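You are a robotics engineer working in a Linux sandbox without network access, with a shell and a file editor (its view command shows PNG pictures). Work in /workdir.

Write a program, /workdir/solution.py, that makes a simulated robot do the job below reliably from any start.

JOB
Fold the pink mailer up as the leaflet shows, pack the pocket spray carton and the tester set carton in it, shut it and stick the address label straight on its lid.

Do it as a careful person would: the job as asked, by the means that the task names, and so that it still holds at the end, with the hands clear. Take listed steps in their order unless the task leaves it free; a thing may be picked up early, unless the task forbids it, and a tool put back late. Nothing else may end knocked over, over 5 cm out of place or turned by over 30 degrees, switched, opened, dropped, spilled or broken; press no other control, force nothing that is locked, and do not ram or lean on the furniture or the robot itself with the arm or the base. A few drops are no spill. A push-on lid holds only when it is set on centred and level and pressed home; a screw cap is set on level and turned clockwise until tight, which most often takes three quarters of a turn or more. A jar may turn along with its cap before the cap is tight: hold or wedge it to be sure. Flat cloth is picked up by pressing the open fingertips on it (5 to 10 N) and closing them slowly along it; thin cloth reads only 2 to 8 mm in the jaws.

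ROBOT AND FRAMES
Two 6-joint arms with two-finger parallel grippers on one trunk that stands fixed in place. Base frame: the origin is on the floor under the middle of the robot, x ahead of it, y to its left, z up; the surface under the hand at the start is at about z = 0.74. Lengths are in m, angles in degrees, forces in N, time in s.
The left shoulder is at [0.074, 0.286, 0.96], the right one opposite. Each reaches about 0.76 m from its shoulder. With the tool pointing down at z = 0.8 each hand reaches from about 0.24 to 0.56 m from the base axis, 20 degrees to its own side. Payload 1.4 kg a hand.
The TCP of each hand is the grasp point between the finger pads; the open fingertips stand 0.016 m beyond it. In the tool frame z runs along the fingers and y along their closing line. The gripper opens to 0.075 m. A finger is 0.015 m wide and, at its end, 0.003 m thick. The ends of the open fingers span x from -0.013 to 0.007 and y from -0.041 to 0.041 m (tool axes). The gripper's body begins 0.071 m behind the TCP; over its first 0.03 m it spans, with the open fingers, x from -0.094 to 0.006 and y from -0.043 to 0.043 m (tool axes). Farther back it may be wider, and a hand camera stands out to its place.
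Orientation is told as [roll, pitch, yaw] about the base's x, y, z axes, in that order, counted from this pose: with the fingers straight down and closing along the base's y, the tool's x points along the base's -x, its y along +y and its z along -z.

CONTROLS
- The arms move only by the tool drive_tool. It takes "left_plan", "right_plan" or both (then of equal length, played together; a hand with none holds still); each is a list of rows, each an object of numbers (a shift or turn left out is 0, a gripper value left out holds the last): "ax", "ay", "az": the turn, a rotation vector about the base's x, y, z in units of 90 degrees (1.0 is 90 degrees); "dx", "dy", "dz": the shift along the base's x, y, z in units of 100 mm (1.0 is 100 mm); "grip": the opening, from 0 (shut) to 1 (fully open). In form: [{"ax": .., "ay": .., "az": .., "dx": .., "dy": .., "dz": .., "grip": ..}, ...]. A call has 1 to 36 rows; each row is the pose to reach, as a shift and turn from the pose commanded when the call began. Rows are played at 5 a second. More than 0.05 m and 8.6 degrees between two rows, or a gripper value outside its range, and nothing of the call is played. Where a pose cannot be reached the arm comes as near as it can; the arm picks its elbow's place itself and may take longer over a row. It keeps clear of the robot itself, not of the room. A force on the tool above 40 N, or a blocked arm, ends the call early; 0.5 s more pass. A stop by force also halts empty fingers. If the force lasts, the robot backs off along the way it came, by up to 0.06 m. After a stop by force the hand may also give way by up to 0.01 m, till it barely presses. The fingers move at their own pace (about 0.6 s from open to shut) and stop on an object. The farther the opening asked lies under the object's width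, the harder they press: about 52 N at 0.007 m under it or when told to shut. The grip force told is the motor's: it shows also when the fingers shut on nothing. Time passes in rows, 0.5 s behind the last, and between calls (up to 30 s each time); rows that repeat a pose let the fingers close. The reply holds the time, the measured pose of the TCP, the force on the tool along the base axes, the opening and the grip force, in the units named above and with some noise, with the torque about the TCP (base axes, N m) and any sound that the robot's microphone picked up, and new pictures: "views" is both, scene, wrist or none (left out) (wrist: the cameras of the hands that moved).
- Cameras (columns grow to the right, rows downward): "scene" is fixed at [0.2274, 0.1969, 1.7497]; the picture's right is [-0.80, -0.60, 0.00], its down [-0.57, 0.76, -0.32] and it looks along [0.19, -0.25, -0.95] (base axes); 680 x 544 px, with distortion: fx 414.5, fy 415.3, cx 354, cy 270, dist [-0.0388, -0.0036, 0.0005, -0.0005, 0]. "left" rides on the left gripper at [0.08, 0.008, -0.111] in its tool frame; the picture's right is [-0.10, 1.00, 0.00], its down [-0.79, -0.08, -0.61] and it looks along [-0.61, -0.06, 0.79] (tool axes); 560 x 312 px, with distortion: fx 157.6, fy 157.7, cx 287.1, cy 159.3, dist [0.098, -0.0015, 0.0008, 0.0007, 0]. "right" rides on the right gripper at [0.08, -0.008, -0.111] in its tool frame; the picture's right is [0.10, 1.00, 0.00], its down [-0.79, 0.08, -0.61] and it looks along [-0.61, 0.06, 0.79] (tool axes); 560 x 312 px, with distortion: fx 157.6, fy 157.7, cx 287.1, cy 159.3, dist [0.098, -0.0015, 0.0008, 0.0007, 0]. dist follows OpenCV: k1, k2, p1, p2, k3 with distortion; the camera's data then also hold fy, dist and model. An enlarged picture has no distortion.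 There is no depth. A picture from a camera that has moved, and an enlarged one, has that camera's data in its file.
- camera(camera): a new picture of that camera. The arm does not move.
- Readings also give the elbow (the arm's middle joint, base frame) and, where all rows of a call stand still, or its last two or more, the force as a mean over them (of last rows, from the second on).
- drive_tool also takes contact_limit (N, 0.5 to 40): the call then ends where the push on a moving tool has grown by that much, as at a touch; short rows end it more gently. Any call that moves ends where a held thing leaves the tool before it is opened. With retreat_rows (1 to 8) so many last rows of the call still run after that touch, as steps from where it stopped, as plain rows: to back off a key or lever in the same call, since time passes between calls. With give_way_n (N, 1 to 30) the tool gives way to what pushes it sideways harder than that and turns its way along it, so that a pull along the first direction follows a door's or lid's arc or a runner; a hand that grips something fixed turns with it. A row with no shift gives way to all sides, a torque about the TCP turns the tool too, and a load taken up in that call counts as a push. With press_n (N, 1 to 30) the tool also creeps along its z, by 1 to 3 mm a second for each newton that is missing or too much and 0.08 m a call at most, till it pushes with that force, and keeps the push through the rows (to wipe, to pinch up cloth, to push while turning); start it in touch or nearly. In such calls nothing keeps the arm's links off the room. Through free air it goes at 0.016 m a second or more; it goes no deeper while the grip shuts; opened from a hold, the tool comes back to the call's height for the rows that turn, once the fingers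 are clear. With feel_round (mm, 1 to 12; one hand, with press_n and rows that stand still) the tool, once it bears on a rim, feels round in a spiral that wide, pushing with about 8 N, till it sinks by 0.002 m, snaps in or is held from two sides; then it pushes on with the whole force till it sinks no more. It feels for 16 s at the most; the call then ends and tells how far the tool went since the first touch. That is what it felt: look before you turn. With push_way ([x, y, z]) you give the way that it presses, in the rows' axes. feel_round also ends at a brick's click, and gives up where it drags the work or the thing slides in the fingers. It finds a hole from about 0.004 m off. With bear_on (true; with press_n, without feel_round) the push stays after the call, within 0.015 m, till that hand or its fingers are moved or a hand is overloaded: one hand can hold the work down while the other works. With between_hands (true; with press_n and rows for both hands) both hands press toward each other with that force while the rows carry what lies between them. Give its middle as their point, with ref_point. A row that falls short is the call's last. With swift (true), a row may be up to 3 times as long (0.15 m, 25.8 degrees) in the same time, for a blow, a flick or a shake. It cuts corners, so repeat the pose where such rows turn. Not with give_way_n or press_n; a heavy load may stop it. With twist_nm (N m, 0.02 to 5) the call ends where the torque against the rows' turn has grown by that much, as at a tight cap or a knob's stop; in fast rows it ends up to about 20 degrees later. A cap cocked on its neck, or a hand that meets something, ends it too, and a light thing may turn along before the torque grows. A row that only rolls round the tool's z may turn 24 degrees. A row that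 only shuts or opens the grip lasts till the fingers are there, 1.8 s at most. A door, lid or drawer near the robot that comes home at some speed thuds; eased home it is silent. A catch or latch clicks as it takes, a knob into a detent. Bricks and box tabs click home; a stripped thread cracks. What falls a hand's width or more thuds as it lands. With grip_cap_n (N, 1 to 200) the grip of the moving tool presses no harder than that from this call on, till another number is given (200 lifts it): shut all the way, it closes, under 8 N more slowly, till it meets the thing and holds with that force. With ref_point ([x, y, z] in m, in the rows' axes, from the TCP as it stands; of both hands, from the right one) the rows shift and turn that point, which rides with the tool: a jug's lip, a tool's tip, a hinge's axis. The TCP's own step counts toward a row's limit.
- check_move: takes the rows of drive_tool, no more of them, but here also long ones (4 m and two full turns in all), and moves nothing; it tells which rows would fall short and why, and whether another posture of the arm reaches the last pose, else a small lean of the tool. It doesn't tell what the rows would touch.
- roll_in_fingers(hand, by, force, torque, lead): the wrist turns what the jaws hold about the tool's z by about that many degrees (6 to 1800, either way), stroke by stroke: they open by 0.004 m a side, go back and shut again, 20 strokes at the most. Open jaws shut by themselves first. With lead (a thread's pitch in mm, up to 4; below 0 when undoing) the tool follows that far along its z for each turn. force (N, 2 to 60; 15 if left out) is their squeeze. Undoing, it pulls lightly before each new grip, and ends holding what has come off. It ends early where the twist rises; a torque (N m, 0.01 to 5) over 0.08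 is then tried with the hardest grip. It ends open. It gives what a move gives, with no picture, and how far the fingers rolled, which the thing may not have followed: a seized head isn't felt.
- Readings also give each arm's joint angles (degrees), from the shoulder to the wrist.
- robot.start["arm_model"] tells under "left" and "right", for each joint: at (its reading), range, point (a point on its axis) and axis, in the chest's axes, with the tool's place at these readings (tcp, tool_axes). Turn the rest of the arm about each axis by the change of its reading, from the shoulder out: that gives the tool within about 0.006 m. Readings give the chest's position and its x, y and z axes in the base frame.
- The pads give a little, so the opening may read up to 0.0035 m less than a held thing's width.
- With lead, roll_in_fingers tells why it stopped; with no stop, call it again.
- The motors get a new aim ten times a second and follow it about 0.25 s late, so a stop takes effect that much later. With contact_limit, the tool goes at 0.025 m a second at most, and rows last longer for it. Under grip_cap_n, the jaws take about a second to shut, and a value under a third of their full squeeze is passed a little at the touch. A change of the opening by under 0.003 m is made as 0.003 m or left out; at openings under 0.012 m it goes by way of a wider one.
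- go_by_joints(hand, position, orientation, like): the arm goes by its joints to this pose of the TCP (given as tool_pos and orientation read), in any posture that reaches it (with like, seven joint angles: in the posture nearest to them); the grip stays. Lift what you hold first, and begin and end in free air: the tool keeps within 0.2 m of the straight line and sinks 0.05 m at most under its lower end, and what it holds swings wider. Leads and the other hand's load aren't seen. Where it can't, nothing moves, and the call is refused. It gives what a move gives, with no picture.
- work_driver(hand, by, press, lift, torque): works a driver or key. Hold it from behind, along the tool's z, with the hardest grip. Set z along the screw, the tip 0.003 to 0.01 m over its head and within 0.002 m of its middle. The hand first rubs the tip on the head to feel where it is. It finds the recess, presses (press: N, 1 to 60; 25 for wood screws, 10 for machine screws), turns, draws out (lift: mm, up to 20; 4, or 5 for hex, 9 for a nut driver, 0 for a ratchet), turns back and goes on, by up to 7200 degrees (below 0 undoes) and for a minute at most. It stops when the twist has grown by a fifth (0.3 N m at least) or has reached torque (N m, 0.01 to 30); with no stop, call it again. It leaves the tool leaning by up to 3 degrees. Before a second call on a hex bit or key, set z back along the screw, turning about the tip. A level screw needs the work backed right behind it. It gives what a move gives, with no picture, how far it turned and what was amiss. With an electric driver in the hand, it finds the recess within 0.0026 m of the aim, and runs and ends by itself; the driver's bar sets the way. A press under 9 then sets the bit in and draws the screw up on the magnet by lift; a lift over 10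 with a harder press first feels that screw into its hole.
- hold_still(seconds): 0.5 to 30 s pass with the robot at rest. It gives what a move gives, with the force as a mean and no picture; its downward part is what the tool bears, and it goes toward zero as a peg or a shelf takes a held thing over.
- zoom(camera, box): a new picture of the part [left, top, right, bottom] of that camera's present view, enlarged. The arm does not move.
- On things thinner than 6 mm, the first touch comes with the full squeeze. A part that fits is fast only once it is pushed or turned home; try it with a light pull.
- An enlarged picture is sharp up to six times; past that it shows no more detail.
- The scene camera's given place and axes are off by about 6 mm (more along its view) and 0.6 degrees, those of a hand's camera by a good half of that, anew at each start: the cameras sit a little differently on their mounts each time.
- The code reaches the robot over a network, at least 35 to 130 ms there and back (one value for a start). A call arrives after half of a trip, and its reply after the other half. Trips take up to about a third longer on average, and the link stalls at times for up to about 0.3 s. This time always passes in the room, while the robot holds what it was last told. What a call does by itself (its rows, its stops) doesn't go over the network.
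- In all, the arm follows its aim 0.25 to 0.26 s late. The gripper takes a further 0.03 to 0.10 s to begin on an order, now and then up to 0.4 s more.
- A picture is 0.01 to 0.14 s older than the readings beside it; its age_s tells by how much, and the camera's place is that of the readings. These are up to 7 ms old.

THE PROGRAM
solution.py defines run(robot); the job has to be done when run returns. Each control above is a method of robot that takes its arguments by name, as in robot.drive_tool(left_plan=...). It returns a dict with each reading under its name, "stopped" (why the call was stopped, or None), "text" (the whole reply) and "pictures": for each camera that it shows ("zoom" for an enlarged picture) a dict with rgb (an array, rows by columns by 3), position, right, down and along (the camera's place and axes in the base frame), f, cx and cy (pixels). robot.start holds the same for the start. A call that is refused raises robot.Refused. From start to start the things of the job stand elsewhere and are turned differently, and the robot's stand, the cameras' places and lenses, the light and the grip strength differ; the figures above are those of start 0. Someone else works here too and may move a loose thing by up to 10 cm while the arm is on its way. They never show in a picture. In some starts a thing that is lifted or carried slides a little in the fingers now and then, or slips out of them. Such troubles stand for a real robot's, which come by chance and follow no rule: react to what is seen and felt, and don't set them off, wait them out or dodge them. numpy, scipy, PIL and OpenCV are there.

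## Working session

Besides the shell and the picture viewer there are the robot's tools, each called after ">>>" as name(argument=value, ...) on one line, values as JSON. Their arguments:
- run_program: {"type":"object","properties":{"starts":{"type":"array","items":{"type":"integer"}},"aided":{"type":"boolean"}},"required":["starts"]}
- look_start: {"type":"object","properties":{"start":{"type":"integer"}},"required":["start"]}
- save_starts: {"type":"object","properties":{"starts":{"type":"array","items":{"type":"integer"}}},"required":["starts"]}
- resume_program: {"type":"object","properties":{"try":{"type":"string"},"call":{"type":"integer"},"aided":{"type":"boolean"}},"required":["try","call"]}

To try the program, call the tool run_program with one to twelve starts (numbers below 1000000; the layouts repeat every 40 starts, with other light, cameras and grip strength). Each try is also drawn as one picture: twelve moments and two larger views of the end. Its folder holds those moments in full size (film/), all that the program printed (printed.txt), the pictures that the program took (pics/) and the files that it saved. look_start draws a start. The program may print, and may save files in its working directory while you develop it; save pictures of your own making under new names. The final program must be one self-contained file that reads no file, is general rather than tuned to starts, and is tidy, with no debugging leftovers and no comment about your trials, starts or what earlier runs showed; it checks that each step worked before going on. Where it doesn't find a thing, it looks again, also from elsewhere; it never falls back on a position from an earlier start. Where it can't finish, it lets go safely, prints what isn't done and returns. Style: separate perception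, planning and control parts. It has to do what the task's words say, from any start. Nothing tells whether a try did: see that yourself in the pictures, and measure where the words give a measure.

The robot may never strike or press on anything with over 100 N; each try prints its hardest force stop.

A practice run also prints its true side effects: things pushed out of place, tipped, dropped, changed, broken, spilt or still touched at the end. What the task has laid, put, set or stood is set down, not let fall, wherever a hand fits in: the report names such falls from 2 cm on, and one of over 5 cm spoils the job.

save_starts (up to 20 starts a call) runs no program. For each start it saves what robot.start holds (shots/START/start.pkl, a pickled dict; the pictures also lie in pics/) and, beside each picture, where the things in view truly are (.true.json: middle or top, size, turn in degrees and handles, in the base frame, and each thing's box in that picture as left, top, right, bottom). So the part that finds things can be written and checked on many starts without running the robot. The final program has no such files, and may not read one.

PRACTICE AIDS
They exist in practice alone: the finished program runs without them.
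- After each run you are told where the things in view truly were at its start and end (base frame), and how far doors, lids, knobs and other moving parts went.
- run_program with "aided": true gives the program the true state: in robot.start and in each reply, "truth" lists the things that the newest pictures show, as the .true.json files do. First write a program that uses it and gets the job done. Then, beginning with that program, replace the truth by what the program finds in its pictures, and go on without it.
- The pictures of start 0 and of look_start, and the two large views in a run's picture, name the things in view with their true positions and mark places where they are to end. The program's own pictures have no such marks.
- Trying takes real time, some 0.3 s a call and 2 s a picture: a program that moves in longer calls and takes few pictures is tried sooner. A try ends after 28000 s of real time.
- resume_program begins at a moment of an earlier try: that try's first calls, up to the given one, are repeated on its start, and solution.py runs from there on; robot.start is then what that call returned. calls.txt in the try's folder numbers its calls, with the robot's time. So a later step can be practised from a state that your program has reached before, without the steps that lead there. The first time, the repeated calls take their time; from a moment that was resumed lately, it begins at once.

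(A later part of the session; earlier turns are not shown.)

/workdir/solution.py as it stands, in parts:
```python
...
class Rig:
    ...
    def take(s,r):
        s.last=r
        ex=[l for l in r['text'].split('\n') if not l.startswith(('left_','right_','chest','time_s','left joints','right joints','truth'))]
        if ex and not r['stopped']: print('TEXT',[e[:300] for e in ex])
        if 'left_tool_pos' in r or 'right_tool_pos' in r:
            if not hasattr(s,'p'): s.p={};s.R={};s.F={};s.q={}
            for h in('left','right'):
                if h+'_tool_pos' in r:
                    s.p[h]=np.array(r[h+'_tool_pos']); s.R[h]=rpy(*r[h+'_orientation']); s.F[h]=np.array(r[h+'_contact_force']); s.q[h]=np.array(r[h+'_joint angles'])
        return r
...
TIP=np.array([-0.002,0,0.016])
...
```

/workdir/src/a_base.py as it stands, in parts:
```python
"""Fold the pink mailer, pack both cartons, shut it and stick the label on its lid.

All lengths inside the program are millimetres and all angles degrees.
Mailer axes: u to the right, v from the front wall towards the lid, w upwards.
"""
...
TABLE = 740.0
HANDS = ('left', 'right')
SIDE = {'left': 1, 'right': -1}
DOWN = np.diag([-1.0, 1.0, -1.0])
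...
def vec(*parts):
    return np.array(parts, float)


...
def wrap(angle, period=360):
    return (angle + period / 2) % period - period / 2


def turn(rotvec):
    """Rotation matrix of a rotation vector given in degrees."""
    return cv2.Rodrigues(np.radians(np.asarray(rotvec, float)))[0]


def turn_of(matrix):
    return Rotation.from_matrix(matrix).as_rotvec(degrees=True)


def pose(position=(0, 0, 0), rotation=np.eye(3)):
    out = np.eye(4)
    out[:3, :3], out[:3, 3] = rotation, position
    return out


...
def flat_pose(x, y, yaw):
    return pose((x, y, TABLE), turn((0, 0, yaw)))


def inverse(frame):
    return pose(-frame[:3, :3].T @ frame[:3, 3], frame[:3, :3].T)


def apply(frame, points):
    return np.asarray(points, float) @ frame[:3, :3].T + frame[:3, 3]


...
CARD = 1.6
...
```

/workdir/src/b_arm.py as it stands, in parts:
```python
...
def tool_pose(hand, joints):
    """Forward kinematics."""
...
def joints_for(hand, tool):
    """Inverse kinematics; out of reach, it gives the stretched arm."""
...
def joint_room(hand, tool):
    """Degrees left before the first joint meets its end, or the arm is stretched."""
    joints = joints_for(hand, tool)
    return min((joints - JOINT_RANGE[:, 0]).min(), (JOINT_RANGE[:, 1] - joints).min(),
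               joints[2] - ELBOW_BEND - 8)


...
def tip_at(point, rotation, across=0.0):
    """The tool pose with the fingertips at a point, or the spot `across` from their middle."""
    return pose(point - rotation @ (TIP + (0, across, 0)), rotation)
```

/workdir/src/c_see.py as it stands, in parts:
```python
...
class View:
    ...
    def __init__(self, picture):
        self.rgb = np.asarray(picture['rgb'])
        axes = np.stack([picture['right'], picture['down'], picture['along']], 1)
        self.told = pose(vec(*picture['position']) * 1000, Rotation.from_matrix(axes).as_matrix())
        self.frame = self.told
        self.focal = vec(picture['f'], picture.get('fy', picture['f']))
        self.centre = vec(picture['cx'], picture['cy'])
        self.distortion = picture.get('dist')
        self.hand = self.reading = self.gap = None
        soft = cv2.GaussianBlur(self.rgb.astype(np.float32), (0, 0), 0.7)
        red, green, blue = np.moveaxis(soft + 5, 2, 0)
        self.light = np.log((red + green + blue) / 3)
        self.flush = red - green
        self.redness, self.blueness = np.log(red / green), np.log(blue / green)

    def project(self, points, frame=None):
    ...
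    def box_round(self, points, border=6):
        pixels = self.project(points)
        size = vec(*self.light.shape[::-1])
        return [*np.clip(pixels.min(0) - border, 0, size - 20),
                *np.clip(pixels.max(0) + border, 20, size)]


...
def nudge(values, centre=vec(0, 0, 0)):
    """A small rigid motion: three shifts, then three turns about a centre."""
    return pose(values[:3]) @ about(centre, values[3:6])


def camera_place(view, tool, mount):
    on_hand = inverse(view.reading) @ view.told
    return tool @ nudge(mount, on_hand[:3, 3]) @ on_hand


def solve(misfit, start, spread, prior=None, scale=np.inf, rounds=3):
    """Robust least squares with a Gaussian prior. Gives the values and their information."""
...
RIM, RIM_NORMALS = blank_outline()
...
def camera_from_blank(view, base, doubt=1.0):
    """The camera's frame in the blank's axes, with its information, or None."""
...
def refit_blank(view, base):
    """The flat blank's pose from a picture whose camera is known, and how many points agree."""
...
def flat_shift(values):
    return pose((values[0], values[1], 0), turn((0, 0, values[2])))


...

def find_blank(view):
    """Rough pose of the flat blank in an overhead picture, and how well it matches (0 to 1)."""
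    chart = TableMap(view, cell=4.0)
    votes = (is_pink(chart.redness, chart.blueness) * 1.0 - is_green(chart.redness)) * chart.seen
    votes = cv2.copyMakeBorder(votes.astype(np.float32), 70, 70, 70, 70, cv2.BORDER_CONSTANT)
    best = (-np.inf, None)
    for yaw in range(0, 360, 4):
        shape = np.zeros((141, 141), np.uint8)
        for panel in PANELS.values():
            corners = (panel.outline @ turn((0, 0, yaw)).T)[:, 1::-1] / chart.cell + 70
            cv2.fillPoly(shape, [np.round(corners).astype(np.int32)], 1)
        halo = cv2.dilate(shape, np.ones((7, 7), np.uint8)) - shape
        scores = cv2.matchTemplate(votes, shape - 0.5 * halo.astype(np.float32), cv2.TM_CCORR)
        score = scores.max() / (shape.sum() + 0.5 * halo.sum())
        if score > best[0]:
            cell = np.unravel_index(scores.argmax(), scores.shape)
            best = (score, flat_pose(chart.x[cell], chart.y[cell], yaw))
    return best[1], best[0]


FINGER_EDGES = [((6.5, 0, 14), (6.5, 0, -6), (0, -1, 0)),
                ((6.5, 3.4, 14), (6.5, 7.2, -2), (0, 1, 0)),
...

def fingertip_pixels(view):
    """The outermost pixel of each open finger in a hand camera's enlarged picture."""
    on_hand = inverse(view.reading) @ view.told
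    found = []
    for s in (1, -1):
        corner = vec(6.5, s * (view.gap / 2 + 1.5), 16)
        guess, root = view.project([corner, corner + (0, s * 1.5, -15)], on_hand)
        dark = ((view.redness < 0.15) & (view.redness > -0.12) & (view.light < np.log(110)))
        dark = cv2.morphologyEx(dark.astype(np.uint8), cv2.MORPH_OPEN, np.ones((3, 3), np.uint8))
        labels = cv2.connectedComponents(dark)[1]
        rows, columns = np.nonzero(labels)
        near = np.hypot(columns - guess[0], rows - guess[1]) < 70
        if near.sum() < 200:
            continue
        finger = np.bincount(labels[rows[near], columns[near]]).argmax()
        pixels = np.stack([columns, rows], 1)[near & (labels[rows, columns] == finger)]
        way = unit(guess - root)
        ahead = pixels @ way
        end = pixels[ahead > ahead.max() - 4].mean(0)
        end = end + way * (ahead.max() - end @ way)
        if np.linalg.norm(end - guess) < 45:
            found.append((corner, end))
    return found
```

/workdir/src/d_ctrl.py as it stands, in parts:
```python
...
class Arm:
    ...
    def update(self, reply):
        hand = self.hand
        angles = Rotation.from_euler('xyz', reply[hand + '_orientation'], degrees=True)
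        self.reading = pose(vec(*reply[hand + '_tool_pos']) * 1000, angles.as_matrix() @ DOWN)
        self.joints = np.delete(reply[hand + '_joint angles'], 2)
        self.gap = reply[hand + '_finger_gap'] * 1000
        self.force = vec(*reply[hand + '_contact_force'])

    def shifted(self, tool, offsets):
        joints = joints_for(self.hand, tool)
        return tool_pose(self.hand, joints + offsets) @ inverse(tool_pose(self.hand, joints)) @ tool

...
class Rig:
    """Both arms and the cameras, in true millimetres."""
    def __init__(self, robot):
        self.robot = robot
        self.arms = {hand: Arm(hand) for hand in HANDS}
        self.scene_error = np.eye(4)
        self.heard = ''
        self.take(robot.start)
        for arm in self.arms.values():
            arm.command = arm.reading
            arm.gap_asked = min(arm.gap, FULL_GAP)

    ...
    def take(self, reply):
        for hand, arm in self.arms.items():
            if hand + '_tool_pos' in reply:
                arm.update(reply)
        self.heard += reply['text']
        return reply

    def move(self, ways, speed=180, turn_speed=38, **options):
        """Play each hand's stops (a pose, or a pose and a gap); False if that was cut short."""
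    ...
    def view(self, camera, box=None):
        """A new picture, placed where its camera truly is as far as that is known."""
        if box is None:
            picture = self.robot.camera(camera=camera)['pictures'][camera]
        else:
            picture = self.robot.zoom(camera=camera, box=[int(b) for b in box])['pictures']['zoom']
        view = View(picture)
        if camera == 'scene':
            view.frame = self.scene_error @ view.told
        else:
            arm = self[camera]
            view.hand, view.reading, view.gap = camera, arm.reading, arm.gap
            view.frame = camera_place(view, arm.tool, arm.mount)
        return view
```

```bash
cd /workdir && python3 - <<'EOF'
s=open('src/c_see.py').read()
a=s.index('FINGER_EDGES'); b=s.index('def fingertip_pixels')
s=s[:a]+s[b:]
s=s.replace("corner = vec(6.5, s * (view.gap / 2 + 1.5), 16)","corner = vec(3.5, s * (view.gap / 2 + 1.5), 14.5)")
s=s.replace("def find_blank(view):","def find_blank(view, yaws=range(0, 360, 4)):").replace("for yaw in range(0, 360, 4):","for yaw in yaws:")
s+='''

class Survey:
    """Finds the errors of the joints and cameras from pictures of the flat blank."""

    SCENE, BLANK = vec(7, 7, 10, 0.7, 0.7, 0.7), vec(80, 80, 8)
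    ARM = vec(1.2, 1.5, 1.5, 2, 2, 2, 3, 3, 3, 0.4, 0.4, 0.4)
    PLAY = vec(1.3, 1.6, 1.0, 0.22, 0.22, 0.25)

    def __init__(self, rig):
        self.rig = rig
        self.values = np.zeros(30)
        self.placings, self.sightings, self.fingertips = [], [], []

    @property
    def blank(self):
        return self.placings[-1] @ flat_shift(self.values[-3:])

    def blank_lies_at(self, base):
        self.placings.append(base)
        self.values = np.append(self.values, (0, 0, 0))

    def add_picture(self, view, base, doubt):
        """Use a picture that shows the blank near `base`; False if the rim wasn't found."""
        fit = camera_from_blank(view, base, doubt)
        if fit is None:
            return False
        frame, information = fit
        covariance = np.linalg.inv(information)
        if view.hand:
            lever = np.eye(6)
            lever[:3, 3:] = np.cross(np.eye(3), view.reading[:3, 3] - base[:3, 3]) * np.pi / 180
            covariance += lever @ np.diag(self.PLAY ** 2) @ lever.T
        whiten = np.linalg.cholesky(np.linalg.inv(covariance)).T
        self.sightings.append((view, len(self.placings) - 1, inverse(base) @ frame, whiten))
        return True

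    def add_fingertips(self, view):
        self.fingertips += [(view, corner, pixel) for corner, pixel in fingertip_pixels(view)]

    @staticmethod
    def of_arm(values, hand):
        first = 6 + 12 * HANDS.index(hand)
        return values[first:first + 6], values[first + 6:first + 12]

    def misfit(self, values):
        errors = []
        for view, placing, seen, whiten in self.sightings:
            base = self.placings[placing] @ flat_shift(values[30 + 3 * placing:])
            if view.hand:
                offsets, mount = self.of_arm(values, view.hand)
                frame = camera_place(view, self.rig[view.hand].shifted(view.reading, offsets), mount)
            else:
                frame = nudge(values, view.told[:3, 3]) @ view.told
            off, centre = base @ seen @ inverse(frame), base[:3, 3]
            errors.append(whiten @ np.append(apply(off, centre) - centre, turn_of(off[:3, :3])))
        for view, corner, pixel in self.fingertips:
            on_hand = camera_place(view, np.eye(4), self.of_arm(values, view.hand)[1])
            errors.append((view.project(corner, on_hand) - pixel) / 2)
        return np.concatenate(errors)

    def settle(self):
        spread = np.concatenate([self.SCENE, self.ARM, self.ARM] + [self.BLANK] * len(self.placings))
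        self.values = solve(self.misfit, self.values, spread, scale=4, rounds=2)[0]
        for hand in HANDS:
            self.rig[hand].offsets, self.rig[hand].mount = self.of_arm(self.values, hand)
        self.rig.scene_error = nudge(self.values, self.rig.scene_place)
'''
open('src/c_see.py','w').write(s)
s=open('src/d_ctrl.py').read()
s=s.replace("        self.scene_error = np.eye(4)\n","        self.scene_place = vec(*robot.start['pictures']['scene']['position']) * 1000\n        self.scene_error = np.eye(4)\n")
open('src/d_ctrl.py','w').write(s)
s=open('src/a_base.py').read()
s=s.replace('''def inverse(frame):''','''def yaw_of(frame):
    return np.degrees(np.arctan2(frame[1, 0], frame[0, 0]))


def inverse(frame):''')
open('src/a_base.py','w').write(s)
EOF
cat > src/f_job.py <<'EOF'


# ============================================================== the job

PARKED = {'left': vec(250, 450, 1000), 'right': vec(250, -450, 1000)}
FINGERTIP_BOX = (200, 100, 380, 200)


class Job:
    def __init__(self, robot):
        self.rig = Rig(robot)
        self.survey = Survey(self.rig)
        self.base = None
        self.folds = {}

    def go(self, hand, *stops, **options):
        return self.rig.move({hand: list(stops)}, **options)

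    def park(self, *hands):
        ways = {}
        for hand in hands:
            here = self.rig[hand].aim
            raised = pose((0, 0, max(0, 960 - here[2, 3]))) @ here
            ways[hand] = [raised, pose(PARKED[hand], DOWN)]
        self.rig.move(ways)

    def scene_close_up(self, points):
        return self.rig.view('scene', self.scene.box_round(points))

    def find_blank(self):
        self.park(*HANDS)
        self.scene = self.rig.view('scene')
        rough, score = find_blank(self.scene)
        self.base = refit_blank(self.scene, rough)[0]

    def calibrate(self, first):
        """Picture the flat blank from the scene camera and from many poses of each hand."""
        survey = self.survey
        survey.blank_lies_at(self.base)
        survey.add_picture(self.scene_close_up(apply(self.base, RIM)), self.base, 0.5)
        middle = apply(self.base, (0, 30, 0))
        for hand in HANDS:
            s = SIDE[hand]
            spot = vec(np.clip(middle[0], 370, 450), np.clip(middle[1] + s * 30, -90, 90), TABLE)
            looks = [(170, 0, 0, 0), (70, 0, 0, 30), (70, 10, 0, -80)] if first else [
                (60, 0, 35, 0), (60, 25, 0, 0), (70, 15, -15, -20), (60, 0, 0, -60)]
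            for k, (height, forward, inward, yaw) in enumerate(looks):
                rotation = turn((0, 0, s * yaw)) @ turn((-s * inward, -forward, 0)) @ DOWN
                tool = tip_at(spot + UP * height, rotation)
                self.go(hand, *([pose((0, 0, 170 - height)) @ tool] if k == 0 else []), (tool, FULL_GAP))
                view, base, doubt = self.rig.view(hand), survey.blank, 0.5
                if first and k == 0:
                    base, doubt = find_blank(view, [yaw_of(base)])[0], 1
                ok = survey.add_picture(view, base, doubt)
                if k == 1:
                    survey.add_fingertips(self.rig.view(hand, FINGERTIP_BOX))
                if first or k == len(looks) - 1:
                    survey.settle()
                note('look', hand, k, ok)
            self.park(hand)
        self.base = survey.blank
        note('survey', survey.values, survey.misfit(survey.values).std(), abs(survey.misfit(survey.values)).max())

    def slide(self, hand, grip, path):
        """Press the fingertips on the base at `grip` and carry it along the poses of the path."""
        def above(base, height):
            return pose((0, 0, height)) @ base @ grip

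        self.go(hand, (above(path[0], 120), FULL_GAP), above(path[0], 15))
        self.go(hand, above(path[0], -14), speed=15)
        self.go(hand, *(above(base, -14) for base in path[1:]), speed=60, turn_speed=25)
        arm = self.rig[hand]
        note('slid', arm.lag)
        self.go(hand, pose(-arm.lag * (1, 1, 0)) @ arm.aim)
        self.base = arm.tool @ inverse(grip)
        self.base = flat_pose(*self.base[:2, 3], yaw_of(self.base))
        self.go(hand, pose((0, 0, 50)) @ arm.aim, speed=60)
EOF
cat > dev/harness.py <<'EOF'


import pickle, time
np.set_printoptions(precision=1, suppress=True, linewidth=220)
LAST = {}
def note(*a):
    print(*[round(float(x), 2) if isinstance(x, (float, np.floating)) else x for x in a])
SHORT = {'front wall': 'F', 'back wall': 'B', 'lid': 'L', 'tuck flap': 'T'}
def truth():
    t = LAST.get('truth') or []
    return t['things'] if isinstance(t, dict) else t
def angles():
    o = {}
    for t in truth():
        if 'now' in t:
            n = t['name'].replace('pink mailer ', ''); n = SHORT.get(n, ''.join(w[0] for w in n.split()))
            if abs(t['now']) >= 1: o[n] = round(t['now'])
    return ' '.join(f'{k}={v}' for k, v in sorted(o.items()))
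def thing(name):
    for t in truth():
        if t['name'] == name: return t
def true_base():
    t = thing('pink mailer'); return flat_pose(t['centre'][0] * 1000, t['centre'][1] * 1000, t['yaw'])
class Spy:
    def __init__(s, robot): s.robot = robot; s.start = robot.start; s.Refused = robot.Refused; s.n = 0; LAST['truth'] = robot.start.get('truth')
    def __getattr__(s, name):
        def call(**kw):
            r = getattr(s.robot, name)(**kw); s.n += 1
            if r.get('truth'): LAST['truth'] = r['truth']
            if 'time_s' in r: LAST['t'] = r['time_s']
            ex = [l for l in r['text'].split('\n') if l and not l.startswith(('left_', 'right_', 'chest', 'time_s', 'left joints', 'right joints', 'truth'))]
            if r.get('stopped'): print('!!STOP', r['stopped'])
            elif ex and name not in ('camera', 'zoom'): print('!!TEXT', [e[:200] for e in ex])
            return r
        return call
def st(job, tag, *hands):
    inv = inverse(job.base); m = thing('pink mailer'); out = ''
    for h in hands:
        a = job.rig[h]; out += f' {h[0]}:tip{apply(inv, a.tip).round().astype(int)} lag{(inv[:3,:3] @ a.lag).round().astype(int)} F{(inv[:3,:3] @ a.force).round().astype(int)} g{a.gap:.0f}'
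    mv = ''
    if m: mv = f'box{apply(inv, vec(*m["centre"]) * 1000 - UP).round().astype(int)} y{wrap(m["yaw"] - yaw_of(job.base)):.0f} t{m["tilt"]}'
    print(f'{tag}:{out} {mv} {angles()}')
def save(job, name):
    r = job.rig
    d = dict(arms={h: dict(offsets=r[h].offsets, mount=r[h].mount, command=r[h].command, gap_asked=r[h].gap_asked) for h in HANDS},
             scene_error=r.scene_error, scene_place=r.scene_place, call=r.robot.n + (STATE['call'] if STATE else 0),
             job={k: v for k, v in job.__dict__.items() if k not in ('rig', 'survey', 'scene')})
    pickle.dump(d, open(name + '.pkl', 'wb')); print('SAVED', name, 'call', d['call'], 't', LAST.get('t'))
def begin(robot):
    if STATE and 'scene' not in robot.start.get('pictures', {}):
        robot.start.setdefault('pictures', {})['scene'] = {'position': STATE['scene_place'] / 1000}
    spy = Spy(robot)
    if STATE and 'left_tool_pos' not in robot.start:
        p = robot.start['pictures']; spy.start = dict(spy.hold_still(seconds=0.5)); spy.start['pictures'] = p
    job = Job(spy)
    if STATE:
        for h in HANDS: job.rig[h].__dict__.update(STATE['arms'][h])
        job.rig.scene_error = STATE['scene_error']; job.__dict__.update(STATE['job'])
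        job.scene = job.rig.view('scene')
    return job
SNAPS = []
def snap(job, cam='scene', size=170):
    if cam == 'scene': v = job.scene_close_up(apply(job.base, [(a * size, b * size, c) for a in (-1, 1) for b in (-1, 1) for c in (0, 100)]))
    else: v = job.rig.view(cam)
    h = 312; SNAPS.append(cv2.resize(v.rgb, (v.rgb.shape[1] * h // v.rgb.shape[0], h), interpolation=cv2.INTER_AREA))
    rows, row = [], []
    for im in SNAPS:
        if sum(i.shape[1] for i in row) + im.shape[1] > 1200: rows.append(row); row = []
        row.append(im)
    rows = [np.hstack(r) for r in rows + [row]]; w = max(r.shape[1] for r in rows)
    cv2.imwrite('snaps.png', np.vstack([np.pad(r, ((0, 0), (0, w - r.shape[1]), (0, 0))) for r in rows])[..., ::-1])
    return v
EOF
cat > dev/mk.py <<'EOF'
"""mk.py experiment.py [run/state]: build a practice solution.py"""
import sys, glob, pickle, base64
src = ''.join(open(f).read() for f in sorted(glob.glob('/workdir/src/*.py')))
src += open('/workdir/dev/harness.py').read()
if len(sys.argv) > 2:
    raw = open(f'/workdir/runs/{sys.argv[2]}.pkl', 'rb').read(); print('resume at call', pickle.loads(raw)['call'])
    src += f'import base64\nSTATE = pickle.loads(base64.b64decode({base64.b64encode(raw)!r}))\n'
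else: src += 'STATE = None\n'
src += open(sys.argv[1]).read()
compile(src, 'solution.py', 'exec'); open('/workdir/solution.py', 'w').write(src)
EOF
cat > dev/x1.py <<'EOF'
def run(robot):
    job = begin(robot)
    job.find_blank(); job.calibrate(True); job.rig.view('scene'); st(job, 'cal')
    b = job.base; y0 = yaw_of(b); c0 = apply(b, (0, 41, 0)); c1 = vec(400, -19, TABLE)
    path = [flat_pose(*(c0 + (c1 - c0) * t)[:2], y0 * (1 - t)) @ pose((0, -41, 0)) for t in np.linspace(0, 1, 10)]
    best = max(((min(joint_room(h, p @ g) for p in path), h, g) for h in HANDS for g in (tip_at(vec(0, 35, CARD), turn((0, 0, a)) @ DOWN) for a in (90, -90))), key=lambda x: x[0])
    note(best[:2]); job.slide(best[1], best[2], path); job.park(best[1]); job.rig.view('scene'); st(job, 'slid')
    job.base = refit_blank(job.scene_close_up(apply(job.base, RIM)), job.base)[0]; st(job, 'refit')
    job.calibrate(False); job.rig.view('scene'); st(job, 'cal2'); note(job.base[:2, 3], yaw_of(job.base))
    for h in HANDS:
        for R, g in ((DOWN, 0), (turn((0, -25, 0)) @ DOWN, 0), (turn((0, 20, 0)) @ DOWN, 0)):
            P = apply(job.base, (-20, 0, CARD))
            job.go(h, (tip_at(P + UP * 80, R), g), tip_at(P + UP * 15, R)); 
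            for d in (-6, -16):
                job.go(h, tip_at(P + UP * d, R), speed=12); v = job.rig.view(h); f = camera_from_blank(v, job.base, 0.3)[0]
                tool = f @ inverse(v.frame) @ job.rig[h].tool
                note(h, 'model', apply(inverse(job.base), job.rig[h].tip), 'seen', apply(inverse(job.base) @ tool, TIP), job.rig[h].force)
            job.go(h, tip_at(P + UP * 40, R))
        job.park(h)
    save(job, 'flat')
EOF
python3 dev/mk.py dev/x1.py
```

```text
(no output)
```

>>> run_program(starts=[7], aided=true)

```text
start 7: the program crashed; ended at 76 s after 53 calls; force stops 0; side effects: none; picture: runs/022_start7/film.png
truly, at the start (base frame, m): pink mailer middle [0.374, 0.027, 0.741], turned -110.0 degrees; pocket spray carton middle [0.369, 0.295, 0.749], turned -34.0 degrees; pink mailer inside top [0.378, 0.025, 0.742], turned -110.0 degrees; tester set carton middle [0.517, 0.297, 0.748], turned -145.0 degrees; address label middle [0.433, -0.366, 0.815], turned -95.0 degrees; pink mailer left front ear middle [0.335, 0.153, 0.741], turned to -0.0 degrees (shut 90.0, open 0.0); pink mailer left wall top middle [0.424, 0.167, 0.741], turned to -0.0 degrees (shut 90.0, open 0.0); pink mailer left inner wall middle [0.434, 0.196, 0.741], turned to -0.0 degrees (shut 90.0, open 0.0); pink mailer left outer wall middle [0.413, 0.136, 0.741], turned to -0.0 degrees (shut 90.0, open 0.0); pink mailer right front ear middle [0.264, -0.047, 0.741], turned to -0.0 degrees (shut 90.0, open 0.0); pink mailer right wall top middle [0.324, -0.114, 0.741], turned to -0.0 degrees (shut 90.0, open 0.0); pink mailer right outer wall middle [0.335, -0.083, 0.741], turned to -0.0 degrees (shut 90.0, open 0.0); pink mailer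 right inner wall middle [0.314, -0.143, 0.741], turned to -0.0 degrees (shut 90.0, open 0.0); pink mailer front wall middle [0.298, 0.053, 0.741], turned to 0.0 degrees (shut 90.0, open 0.0); pink mailer left back ear middle [0.484, 0.101, 0.741], turned to 0.0 degrees (shut 90.0, open 0.0); pink mailer right back ear middle [0.413, -0.1, 0.741], turned to 0.0 degrees (shut 90.0, open 0.0)
truly, at the end (base frame, m): pink mailer middle [0.391, 0.017, 0.741], turned -102.0 degrees; pocket spray carton middle [0.369, 0.295, 0.749], turned -34.0 degrees; pink mailer inside top [0.395, 0.016, 0.743], turned -102.0 degrees; tester set carton middle [0.517, 0.297, 0.748], turned -145.0 degrees; address label middle [0.433, -0.366, 0.815], turned -95.0 degrees; pink mailer back wall middle [0.47, 0.0, 0.741], turned to 0.0 degrees (shut 90.0, open 0.0); pink mailer right back ear middle [0.446, -0.104, 0.741], turned to 0.1 degrees (shut 90.0, open 0.0); pink mailer right outer wall middle [0.366, -0.097, 0.741], turned to 0.0 degrees (shut 90.0, open 0.0); pink mailer right wall top middle [0.36, -0.128, 0.741], turned to -0.0 degrees (shut 90.0, open 0.0); pink mailer right inner wall middle [0.353, -0.159, 0.741], turned to -0.0 degrees (shut 90.0, open 0.0); pink mailer front wall middle [0.313, 0.034, 0.741], turned to 0.0 degrees (shut 90.0, open 0.0); pink mailer left back ear middle [0.491, 0.104, 0.741], turned to 0.2 degrees (shut 90.0, open 0.0); pink mailer left outer wall middle [0.416, 0.131, 0.741], turned to 0.0 degrees (shut 90.0, open 0.0); pink mailer lid middle [0.547, -0.017, 0.741], turned to -0.0 degrees (shut 90.0, open 0.0); pink mailer right lid wing middle [0.527, -0.114, 0.741], turned to 0.0 degrees (shut 90.0, open 0.0); pink mailer right front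 ear middle [0.291, -0.07, 0.741], turned to 0.0 degrees (shut 90.0, open 0.0)
truly, parts that move: pink mailer left front ear turns from 90 (shut) to 0 (open) degrees: -0 at the start, -0 to -0 on the way, -0 at the end; pink mailer left wall top turns from 90 (shut) to 0 (open) degrees: -0 at the start, -0 to -0 on the way, -0 at the end; pink mailer left inner wall turns from 90 (shut) to 0 (open) degrees: -0 at the start, -0 to -0 on the way, -0 at the end; pink mailer left outer wall turns from 90 (shut) to 0 (open) degrees: -0 at the start, -0 to -0 on the way, 0 at the end; pink mailer right front ear turns from 90 (shut) to 0 (open) degrees: -0 at the start, -0 to -0 on the way, 0 at the end; pink mailer right wall top turns from 90 (shut) to 0 (open) degrees: -0 at the start, -0 to -0 on the way, -0 at the end; pink mailer right outer wall turns from 90 (shut) to 0 (open) degrees: -0 at the start, -0 to -0 on the way, 0 at the end; pink mailer right inner wall turns from 90 (shut) to 0 (open) degrees: -0 at the start, -0 to -0 on the way, -0 at the end
3 -0.3 -0.2  0.  -1.4  0.8 -0.3  1.6  0.9 -0.3 -2.  -0.9  3.3  0.4  0.3 -0.5  1.3 -0.1  0.6 -0.8 -1.6 -1.5  1.8  0.8 -0.9  0.   0.2 -0.   1.2  2.1  0.1] 0.56 1.49
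cal: box[0 3 0] y-1 t0 
(np.float64(29.91020010082005), 'right')
slid [  6.8   9.  -15.2]
slid: box[-4 88  0] y-101 t0 
refit: box[-4 88  0] y-101 t0 
look left 0 False
look left 1 False
look left 2 False
look left 3 False
!!TEXT ['left hand out of reach, approached as far as the arm can: row 3 (row 3: joint 4 at its end (1 is at the shoulder); short by 0.024 m and 0.0 degrees)']
!!TEXT ['right hand out of reach, approached as far as the arm can: row 14 (row 14: the arm would meet the other arm; short by 0.019 m and 0.0 degrees)']
look right 0 False
!!TEXT ['right hand out of reach, approached as far as the arm can: row 1 (row 1: the arm would meet the other arm; short by 0.014 m and 7.0 degrees)']
look right 1 False
!!TEXT ['right hand out of reach, approached as far as the arm can: row 1 (row 1: the arm would meet the other arm; short by 0.01 m and 7.0 degrees)']
look right 2 False
!!TEXT ['right hand out of reach, approached as far as the arm can: row 1 (row 1: the arm would meet the other arm; short by 0.009 m and 7.0 degrees)']
look right 3 False
!!TEXT ['right hand out of reach, approached as far as the arm can: row 2 (row 2: the arm would meet the other arm; short by 0.023 m and 0.0 degrees)']
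survey [-2.6  3.8  2.3 -0.3 -0.2  0.2 -1.4  0.6 -0.2  1.7  1.  -0.1 -2.3 -0.4  4.4  0.3  0.3 -0.3  1.3  0.   0.6 -0.9 -1.6 -1.5  1.5  0.8 -1.7  0.   0.2 -0.1  0.8  2.   0.2  0.   0.   0. ] 2.77 17.06
cal2: box[-4 88  0] y-101 t0 
[393.7 -70.7] -0.61
!!TEXT ['left hand out of reach, approached as far as the arm can: row 1 (row 1: the arm would meet the other arm; short by 0.011 m and 7.0 degrees)']
!!TEXT ['left hand out of reach, approached as far as the arm can: row 2 (row 2: the arm would meet the other arm; short by 0.004 m and 1.0 degrees)']
Traceback (most recent call last):
  File "solution.py", line 848, in run
    job.go(h, tip_at(P + UP * d, R), speed=12); v = job.rig.view(h); f = camera_from_blank(v, job.base, 0.3)[0]
                                                                         ~~~~~~~~~~~~~~~~~~~~~~~~~~~~~~~~~~~^^^
TypeError: 'NoneType' object is not subscriptable
```

```bash
cd /workdir && cat > dev/x2.py <<'EOF'
def run(robot):
    job = begin(robot); job.park(*HANDS); D = []
    h = 'right'; a = job.rig[h]
    def rec():
        r = job.rig.take(job.rig.robot.hold_still(seconds=1.0))
        D.append((joints_for(h, a.command), joints_for(h, a.reading), a.reading, vec(*r[h + '_contact_force']), vec(*r[h + '_torque'])))
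    for R, g in ((DOWN, 0), (turn((30, 0, 0)) @ DOWN, 0)):
        P = vec(300, -230, TABLE)
        job.go(h, (tip_at(P + UP * 100, R), g), tip_at(P + UP * 15, R)); rec()
        for d, w in (((0,0,-10),0), ((0,0,-25),0), ((0,0,-40),0), ((20,0,-40),0), ((40,0,-40),0), ((-20,0,-40),0), ((-40,0,-40),0), ((0,20,-40),0), ((0,40,-40),0), ((0,-20,-40),0), ((0,-40,-40),0), ((0,0,-40),0), ((0,0,-40),10), ((0,0,-40),-10), ((0,0,-10),0), ((0,0,20),0)):
            job.go(h, tip_at(P + d, turn((0, 0, w)) @ R), speed=15 if d[2] == -10 else 40); rec()
    pickle.dump(D, open('k.pkl', 'wb'))
EOF
python3 dev/mk.py dev/x2.py
```

```text
(no output)
```

>>> run_program(starts=[7])

```text
start 7: the program ran to its end; ended at 114 s after 69 calls; force stops 15, the hardest at 50 N; side effects: none; picture: runs/023_start7/film.png
truly, at the start (base frame, m): pink mailer middle [0.374, 0.027, 0.741], turned -110.0 degrees; pocket spray carton middle [0.369, 0.295, 0.749], turned -34.0 degrees; pink mailer inside top [0.378, 0.025, 0.742], turned -110.0 degrees; tester set carton middle [0.517, 0.297, 0.748], turned -145.0 degrees; address label middle [0.433, -0.366, 0.815], turned -95.0 degrees; pink mailer left front ear middle [0.335, 0.153, 0.741], turned to -0.0 degrees (shut 90.0, open 0.0); pink mailer left wall top middle [0.424, 0.167, 0.741], turned to -0.0 degrees (shut 90.0, open 0.0); pink mailer left inner wall middle [0.434, 0.196, 0.741], turned to -0.0 degrees (shut 90.0, open 0.0); pink mailer left outer wall middle [0.413, 0.136, 0.741], turned to -0.0 degrees (shut 90.0, open 0.0); pink mailer right front ear middle [0.264, -0.047, 0.741], turned to -0.0 degrees (shut 90.0, open 0.0); pink mailer right wall top middle [0.324, -0.114, 0.741],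 turned to -0.0 degrees (shut 90.0, open 0.0); pink mailer right outer wall middle [0.335, -0.083, 0.741], turned to -0.0 degrees (shut 90.0, open 0.0); pink mailer right inner wall middle [0.314, -0.143, 0.741], turned to -0.0 degrees (shut 90.0, open 0.0); pink mailer front wall middle [0.298, 0.053, 0.741], turned to 0.0 degrees (shut 90.0, open 0.0); pink mailer left back ear middle [0.484, 0.101, 0.741], turned to 0.0 degrees (shut 90.0, open 0.0); pink mailer right back ear middle [0.413, -0.1, 0.741], turned to 0.0 degrees (shut 90.0, open 0.0)
truly, at the end (base frame, m): pink mailer middle [0.374, 0.027, 0.741], turned -110.0 degrees; pocket spray carton middle [0.369, 0.295, 0.749], turned -34.0 degrees; pink mailer inside top [0.378, 0.025, 0.742], turned -110.0 degrees; tester set carton middle [0.517, 0.297, 0.748], turned -145.0 degrees; address label middle [0.433, -0.366, 0.815], turned -95.0 degrees; pink mailer right inner wall middle [0.314, -0.143, 0.741], turned to -0.0 degrees (shut 90.0, open 0.0); pink mailer right wall top middle [0.324, -0.114, 0.741], turned to -0.0 degrees (shut 90.0, open 0.0); pink mailer right outer wall middle [0.335, -0.083, 0.741], turned to -0.0 degrees (shut 90.0, open 0.0); pink mailer right back ear middle [0.413, -0.1, 0.741], turned to 0.0 degrees (shut 90.0, open 0.0); pink mailer right front ear middle [0.264, -0.047, 0.741], turned to -0.0 degrees (shut 90.0, open 0.0); label feeder middle [0.476, -0.369, 0.777], turned -95.0 degrees; pink mailer right lid wing middle [0.492, -0.12, 0.741], turned to 0.0 degrees (shut 90.0, open 0.0); pink mailer back wall middle [0.45, 0.0, 0.741], turned to -0.0 degrees (shut 90.0, open 0.0); pink mailer front wall middle [0.298, 0.053, 0.741], turned to 0.0 degrees (shut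 90.0, open 0.0); pink mailer lid middle [0.525, -0.027, 0.741], turned to -0.0 degrees (shut 90.0, open 0.0); pink mailer tuck flap middle [0.596, -0.052, 0.741], turned to -0.0 degrees (shut 90.0, open 0.0)
truly, parts that move: pink mailer left front ear turns from 90 (shut) to 0 (open) degrees: -0 at the start, -0 to -0 on the way, -0 at the end; pink mailer left wall top turns from 90 (shut) to 0 (open) degrees: -0 at the start, -0 to -0 on the way, -0 at the end; pink mailer left inner wall turns from 90 (shut) to 0 (open) degrees: -0 at the start, -0 to -0 on the way, -0 at the end; pink mailer left outer wall turns from 90 (shut) to 0 (open) degrees: -0 at the start, -0 to -0 on the way, -0 at the end; pink mailer right front ear turns from 90 (shut) to 0 (open) degrees: -0 at the start, -0 to -0 on the way, -0 at the end; pink mailer right wall top turns from 90 (shut) to 0 (open) degrees: -0 at the start, -0 to -0 on the way, -0 at the end; pink mailer right outer wall turns from 90 (shut) to 0 (open) degrees: -0 at the start, -0 to -0 on the way, -0 at the end; pink mailer right inner wall turns from 90 (shut) to 0 (open) degrees: -0 at the start, -0 to -0 on the way, -0 at the end
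ps so far: 7, the hardest at 44 N']
!!TEXT ['stops so far: 7, the hardest at 44 N']
!!TEXT ['stops so far: 7, the hardest at 44 N']
!!TEXT ['stops so far: 7, the hardest at 44 N']
!!STOP stopped in row 2 (right hand): the force on the tool passed its limit at 46 N (the readings are from after the stop); the commanded pose is now the measured one
!!TEXT ['stops so far: 8, the hardest at 46 N']
!!STOP stopped in row 7 (right hand): the force on the tool passed its limit at 42 N (the readings are from after the stop); the commanded pose is now the measured one
!!TEXT ['stops so far: 9, the hardest at 46 N']
!!TEXT ['stops so far: 9, the hardest at 46 N']
!!TEXT ['stops so far: 9, the hardest at 46 N']
!!STOP stopped in row 5 (right hand): the force on the tool passed its limit at 42 N (the readings are from after the stop); the commanded pose is now the measured one
!!TEXT ['stops so far: 10, the hardest at 46 N']
!!STOP stopped in row 9 (right hand): the force on the tool passed its limit at 50 N (the readings are from after the stop); the commanded pose is now the measured one
!!TEXT ['stops so far: 11, the hardest at 50 N']
!!STOP stopped in row 6 (right hand): the force on the tool passed its limit at 42 N (the readings are from after the stop); the commanded pose is now the measured one
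!!TEXT ['stops so far: 12, the hardest at 50 N']
!!STOP stopped in row 7 (right hand): the force on the tool passed its limit at 49 N (the readings are from after the stop); the commanded pose is now the measured one
!!TEXT ['stops so far: 13, the hardest at 50 N']
!!TEXT ['stops so far: 13, the hardest at 50 N']
!!TEXT ['stops so far: 13, the hardest at 50 N']
!!TEXT ['stops so far: 13, the hardest at 50 N']
!!TEXT ['stops so far: 13, the hardest at 50 N']
!!STOP stopped in row 5 (right hand): the force on the tool passed its limit at 44 N (the readings are from after the stop); the commanded pose is now the measured one
!!TEXT ['stops so far: 14, the hardest at 50 N']
!!TEXT ['stops so far: 14, the hardest at 50 N']
!!TEXT ['stops so far: 14, the hardest at 50 N']
!!STOP stopped in row 3 (right hand): the force on the tool passed its limit at 46 N (the readings are from after the stop); the commanded pose is now the measured one
!!TEXT ['stops so far: 15, the hardest at 50 N']
!!TEXT ['stops so far: 15, the hardest at 50 N']
!!TEXT ['stops so far: 15, the hardest at 50 N']
!!TEXT ['stops so far: 15, the hardest at 50 N']
!!TEXT ['stops so far: 15, the hardest at 50 N']
```

```bash
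cd /workdir && cat > /tmp/t.py <<'EOF'
import pickle,glob
for f in 'a_base b_arm'.split(): exec(open(f'/workdir/src/{f}.py').read())
np.set_printoptions(precision=2,suppress=True,linewidth=200)
D=pickle.load(open(sorted(glob.glob('runs/*/k.pkl'))[-1],'rb')); E=[];T=[]
for qc,qm,tool,F,M in D:
    t0=tool_pose('right',qm); J=[]
    for e in np.eye(6):
        t1=tool_pose('right',qm+e*0.01); J.append(np.r_[(t1[:3,3]-t0[:3,3])/1000,np.radians(turn_of(t1[:3,:3]@t0[:3,:3].T))]/np.radians(0.01))
    tau=-np.array(J)@np.r_[F,M]; E.append(qc-qm);T.append(tau)
    if len(E)<=17: print(qc-qm,tau,F,apply(tool,TIP).round(1))
E=np.radians(E);T=np.array(T)
for j in range(6):
    k=E[:,j]@T[:,j]/(E[:,j]@E[:,j]); print(j,k,(T[:,j]-k*E[:,j]).std())
EOF
python3 /tmp/t.py
```

```text
[-0.08  0.46 -0.17 -0.27 -0.1  -0.28] [ 0.3  -0.01 -0.21 -0.18  0.19  0.05] [-0.3 -1.3  0.5] [ 299.  -229.4  756.7]
[ 0.    1.41  0.83 -2.44 -0.05 -0.2 ] [-0.02  1.82  0.25 -0.84 -0.12 -0.02] [-1.8 -0.3  9.4] [ 301.2 -229.4  739.1]
[ 0.03  3.88  1.7  -6.38 -0.1  -0.17] [ 0.    4.95  1.45 -1.67 -0.16 -0.04] [-2.5 -0.5 23.5] [ 301.  -229.4  738.6]
[  0.02   5.86   2.37 -10.17  -0.07  -0.18] [-0.04  7.76  2.64 -2.05 -0.23 -0.01] [-2.9 -0.5 34.6] [ 298.8 -230.   735.7]
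[  0.01   5.44   1.9  -12.75  -1.06  -0.23] [-0.12  7.55  2.41 -2.43 -0.36  0.02] [-2.3 -0.2 33.2] [ 301.5 -230.6  738.5]
[ -0.34   4.83   1.   -14.77  -1.73  -0.58] [-0.02  6.44  1.67 -2.59 -0.26  0.01] [-2.1 -0.5 28.5] [ 302.7 -230.5  739.5]
[ 0.74  6.21  3.39 -8.78 -0.    0.84] [ 0.79  8.57  4.69 -1.11  0.11  0.12] [ 2.6 -2.6 36.7] [ 295.4 -229.8  735.3]
[-0.03 -0.02  0.04 -0.02  0.   -0.03] [ 0.15  0.71 -0.35 -0.71  0.11  0.09] [-1.8 -1.3  5.3] [ 290.8 -232.5  739.9]
[  0.76   5.12   2.37 -13.1    3.9    1.37] [ 1.14  8.44  2.49 -2.9   0.84  0.35] [-1.6 -5.4 39.3] [ 288.3 -231.1  736.1]
[-0.02  0.    0.01  1.68 -0.46 -0.04] [ 0.11  0.83  0.27 -0.3   0.06  0.02] [-0.1 -0.4  3.9] [ 291.9 -232.9  740.3]
[ 0.    0.04  0.01  1.13  0.22 -0.02] [-0.04  0.79  0.32 -0.22 -0.13 -0.  ] [-0.1  0.1  3.6] [ 291.2 -233.6  740.4]
[-0.08  0.03 -0.08  0.79  0.51 -0.08] [-0.26  0.78  0.17 -0.36 -0.34 -0.13] [-0.6  1.2  4.1] [ 288.5 -234.2  741.1]
[-0.04 -0.07  0.05  1.43  0.12 -0.07] [-0.05  0.41 -0.23 -0.44 -0.14 -0.03] [-1.2  0.   2.9] [ 288.4 -232.1  740.2]
[ 0.07 -0.02  0.01  1.42 -0.05  0.06] [-0.04  0.84  0.22 -0.33 -0.12 -0.05] [-0.5  0.2  4.1] [ 289.8 -232.7  740.3]
[-0.12 -0.01  0.09  0.86  0.02 -0.05] [-0.    0.69  0.18 -0.27 -0.07  0.04] [-0.3 -0.2  3.4] [ 288.4 -230.7  740.7]
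[ 0.34  1.13  0.52 -4.44 -0.81 -0.45] [ 0.24  3.07  0.7  -1.23 -0.08 -0.  ] [-1.8 -1.3 15.4] [ 289.  -231.1  739.4]
[ 0.27 -1.32 -0.1   1.96 -0.07 -0.13] [ 0.05 -0.02 -0.02  0.01  0.02  0.01] [ 0.  -0.2 -0.1] [ 303.4 -230.   753. ]
0 72.8187665724543 0.2714545264016428
1 80.7677281769962 0.6068480982153901
2 69.81547089434859 0.3509168846753197
3 11.65031401394106 0.32394454238247744
4 10.970502891827733 0.1649821923258043
5 9.573412843518707 0.07182004155288094
```

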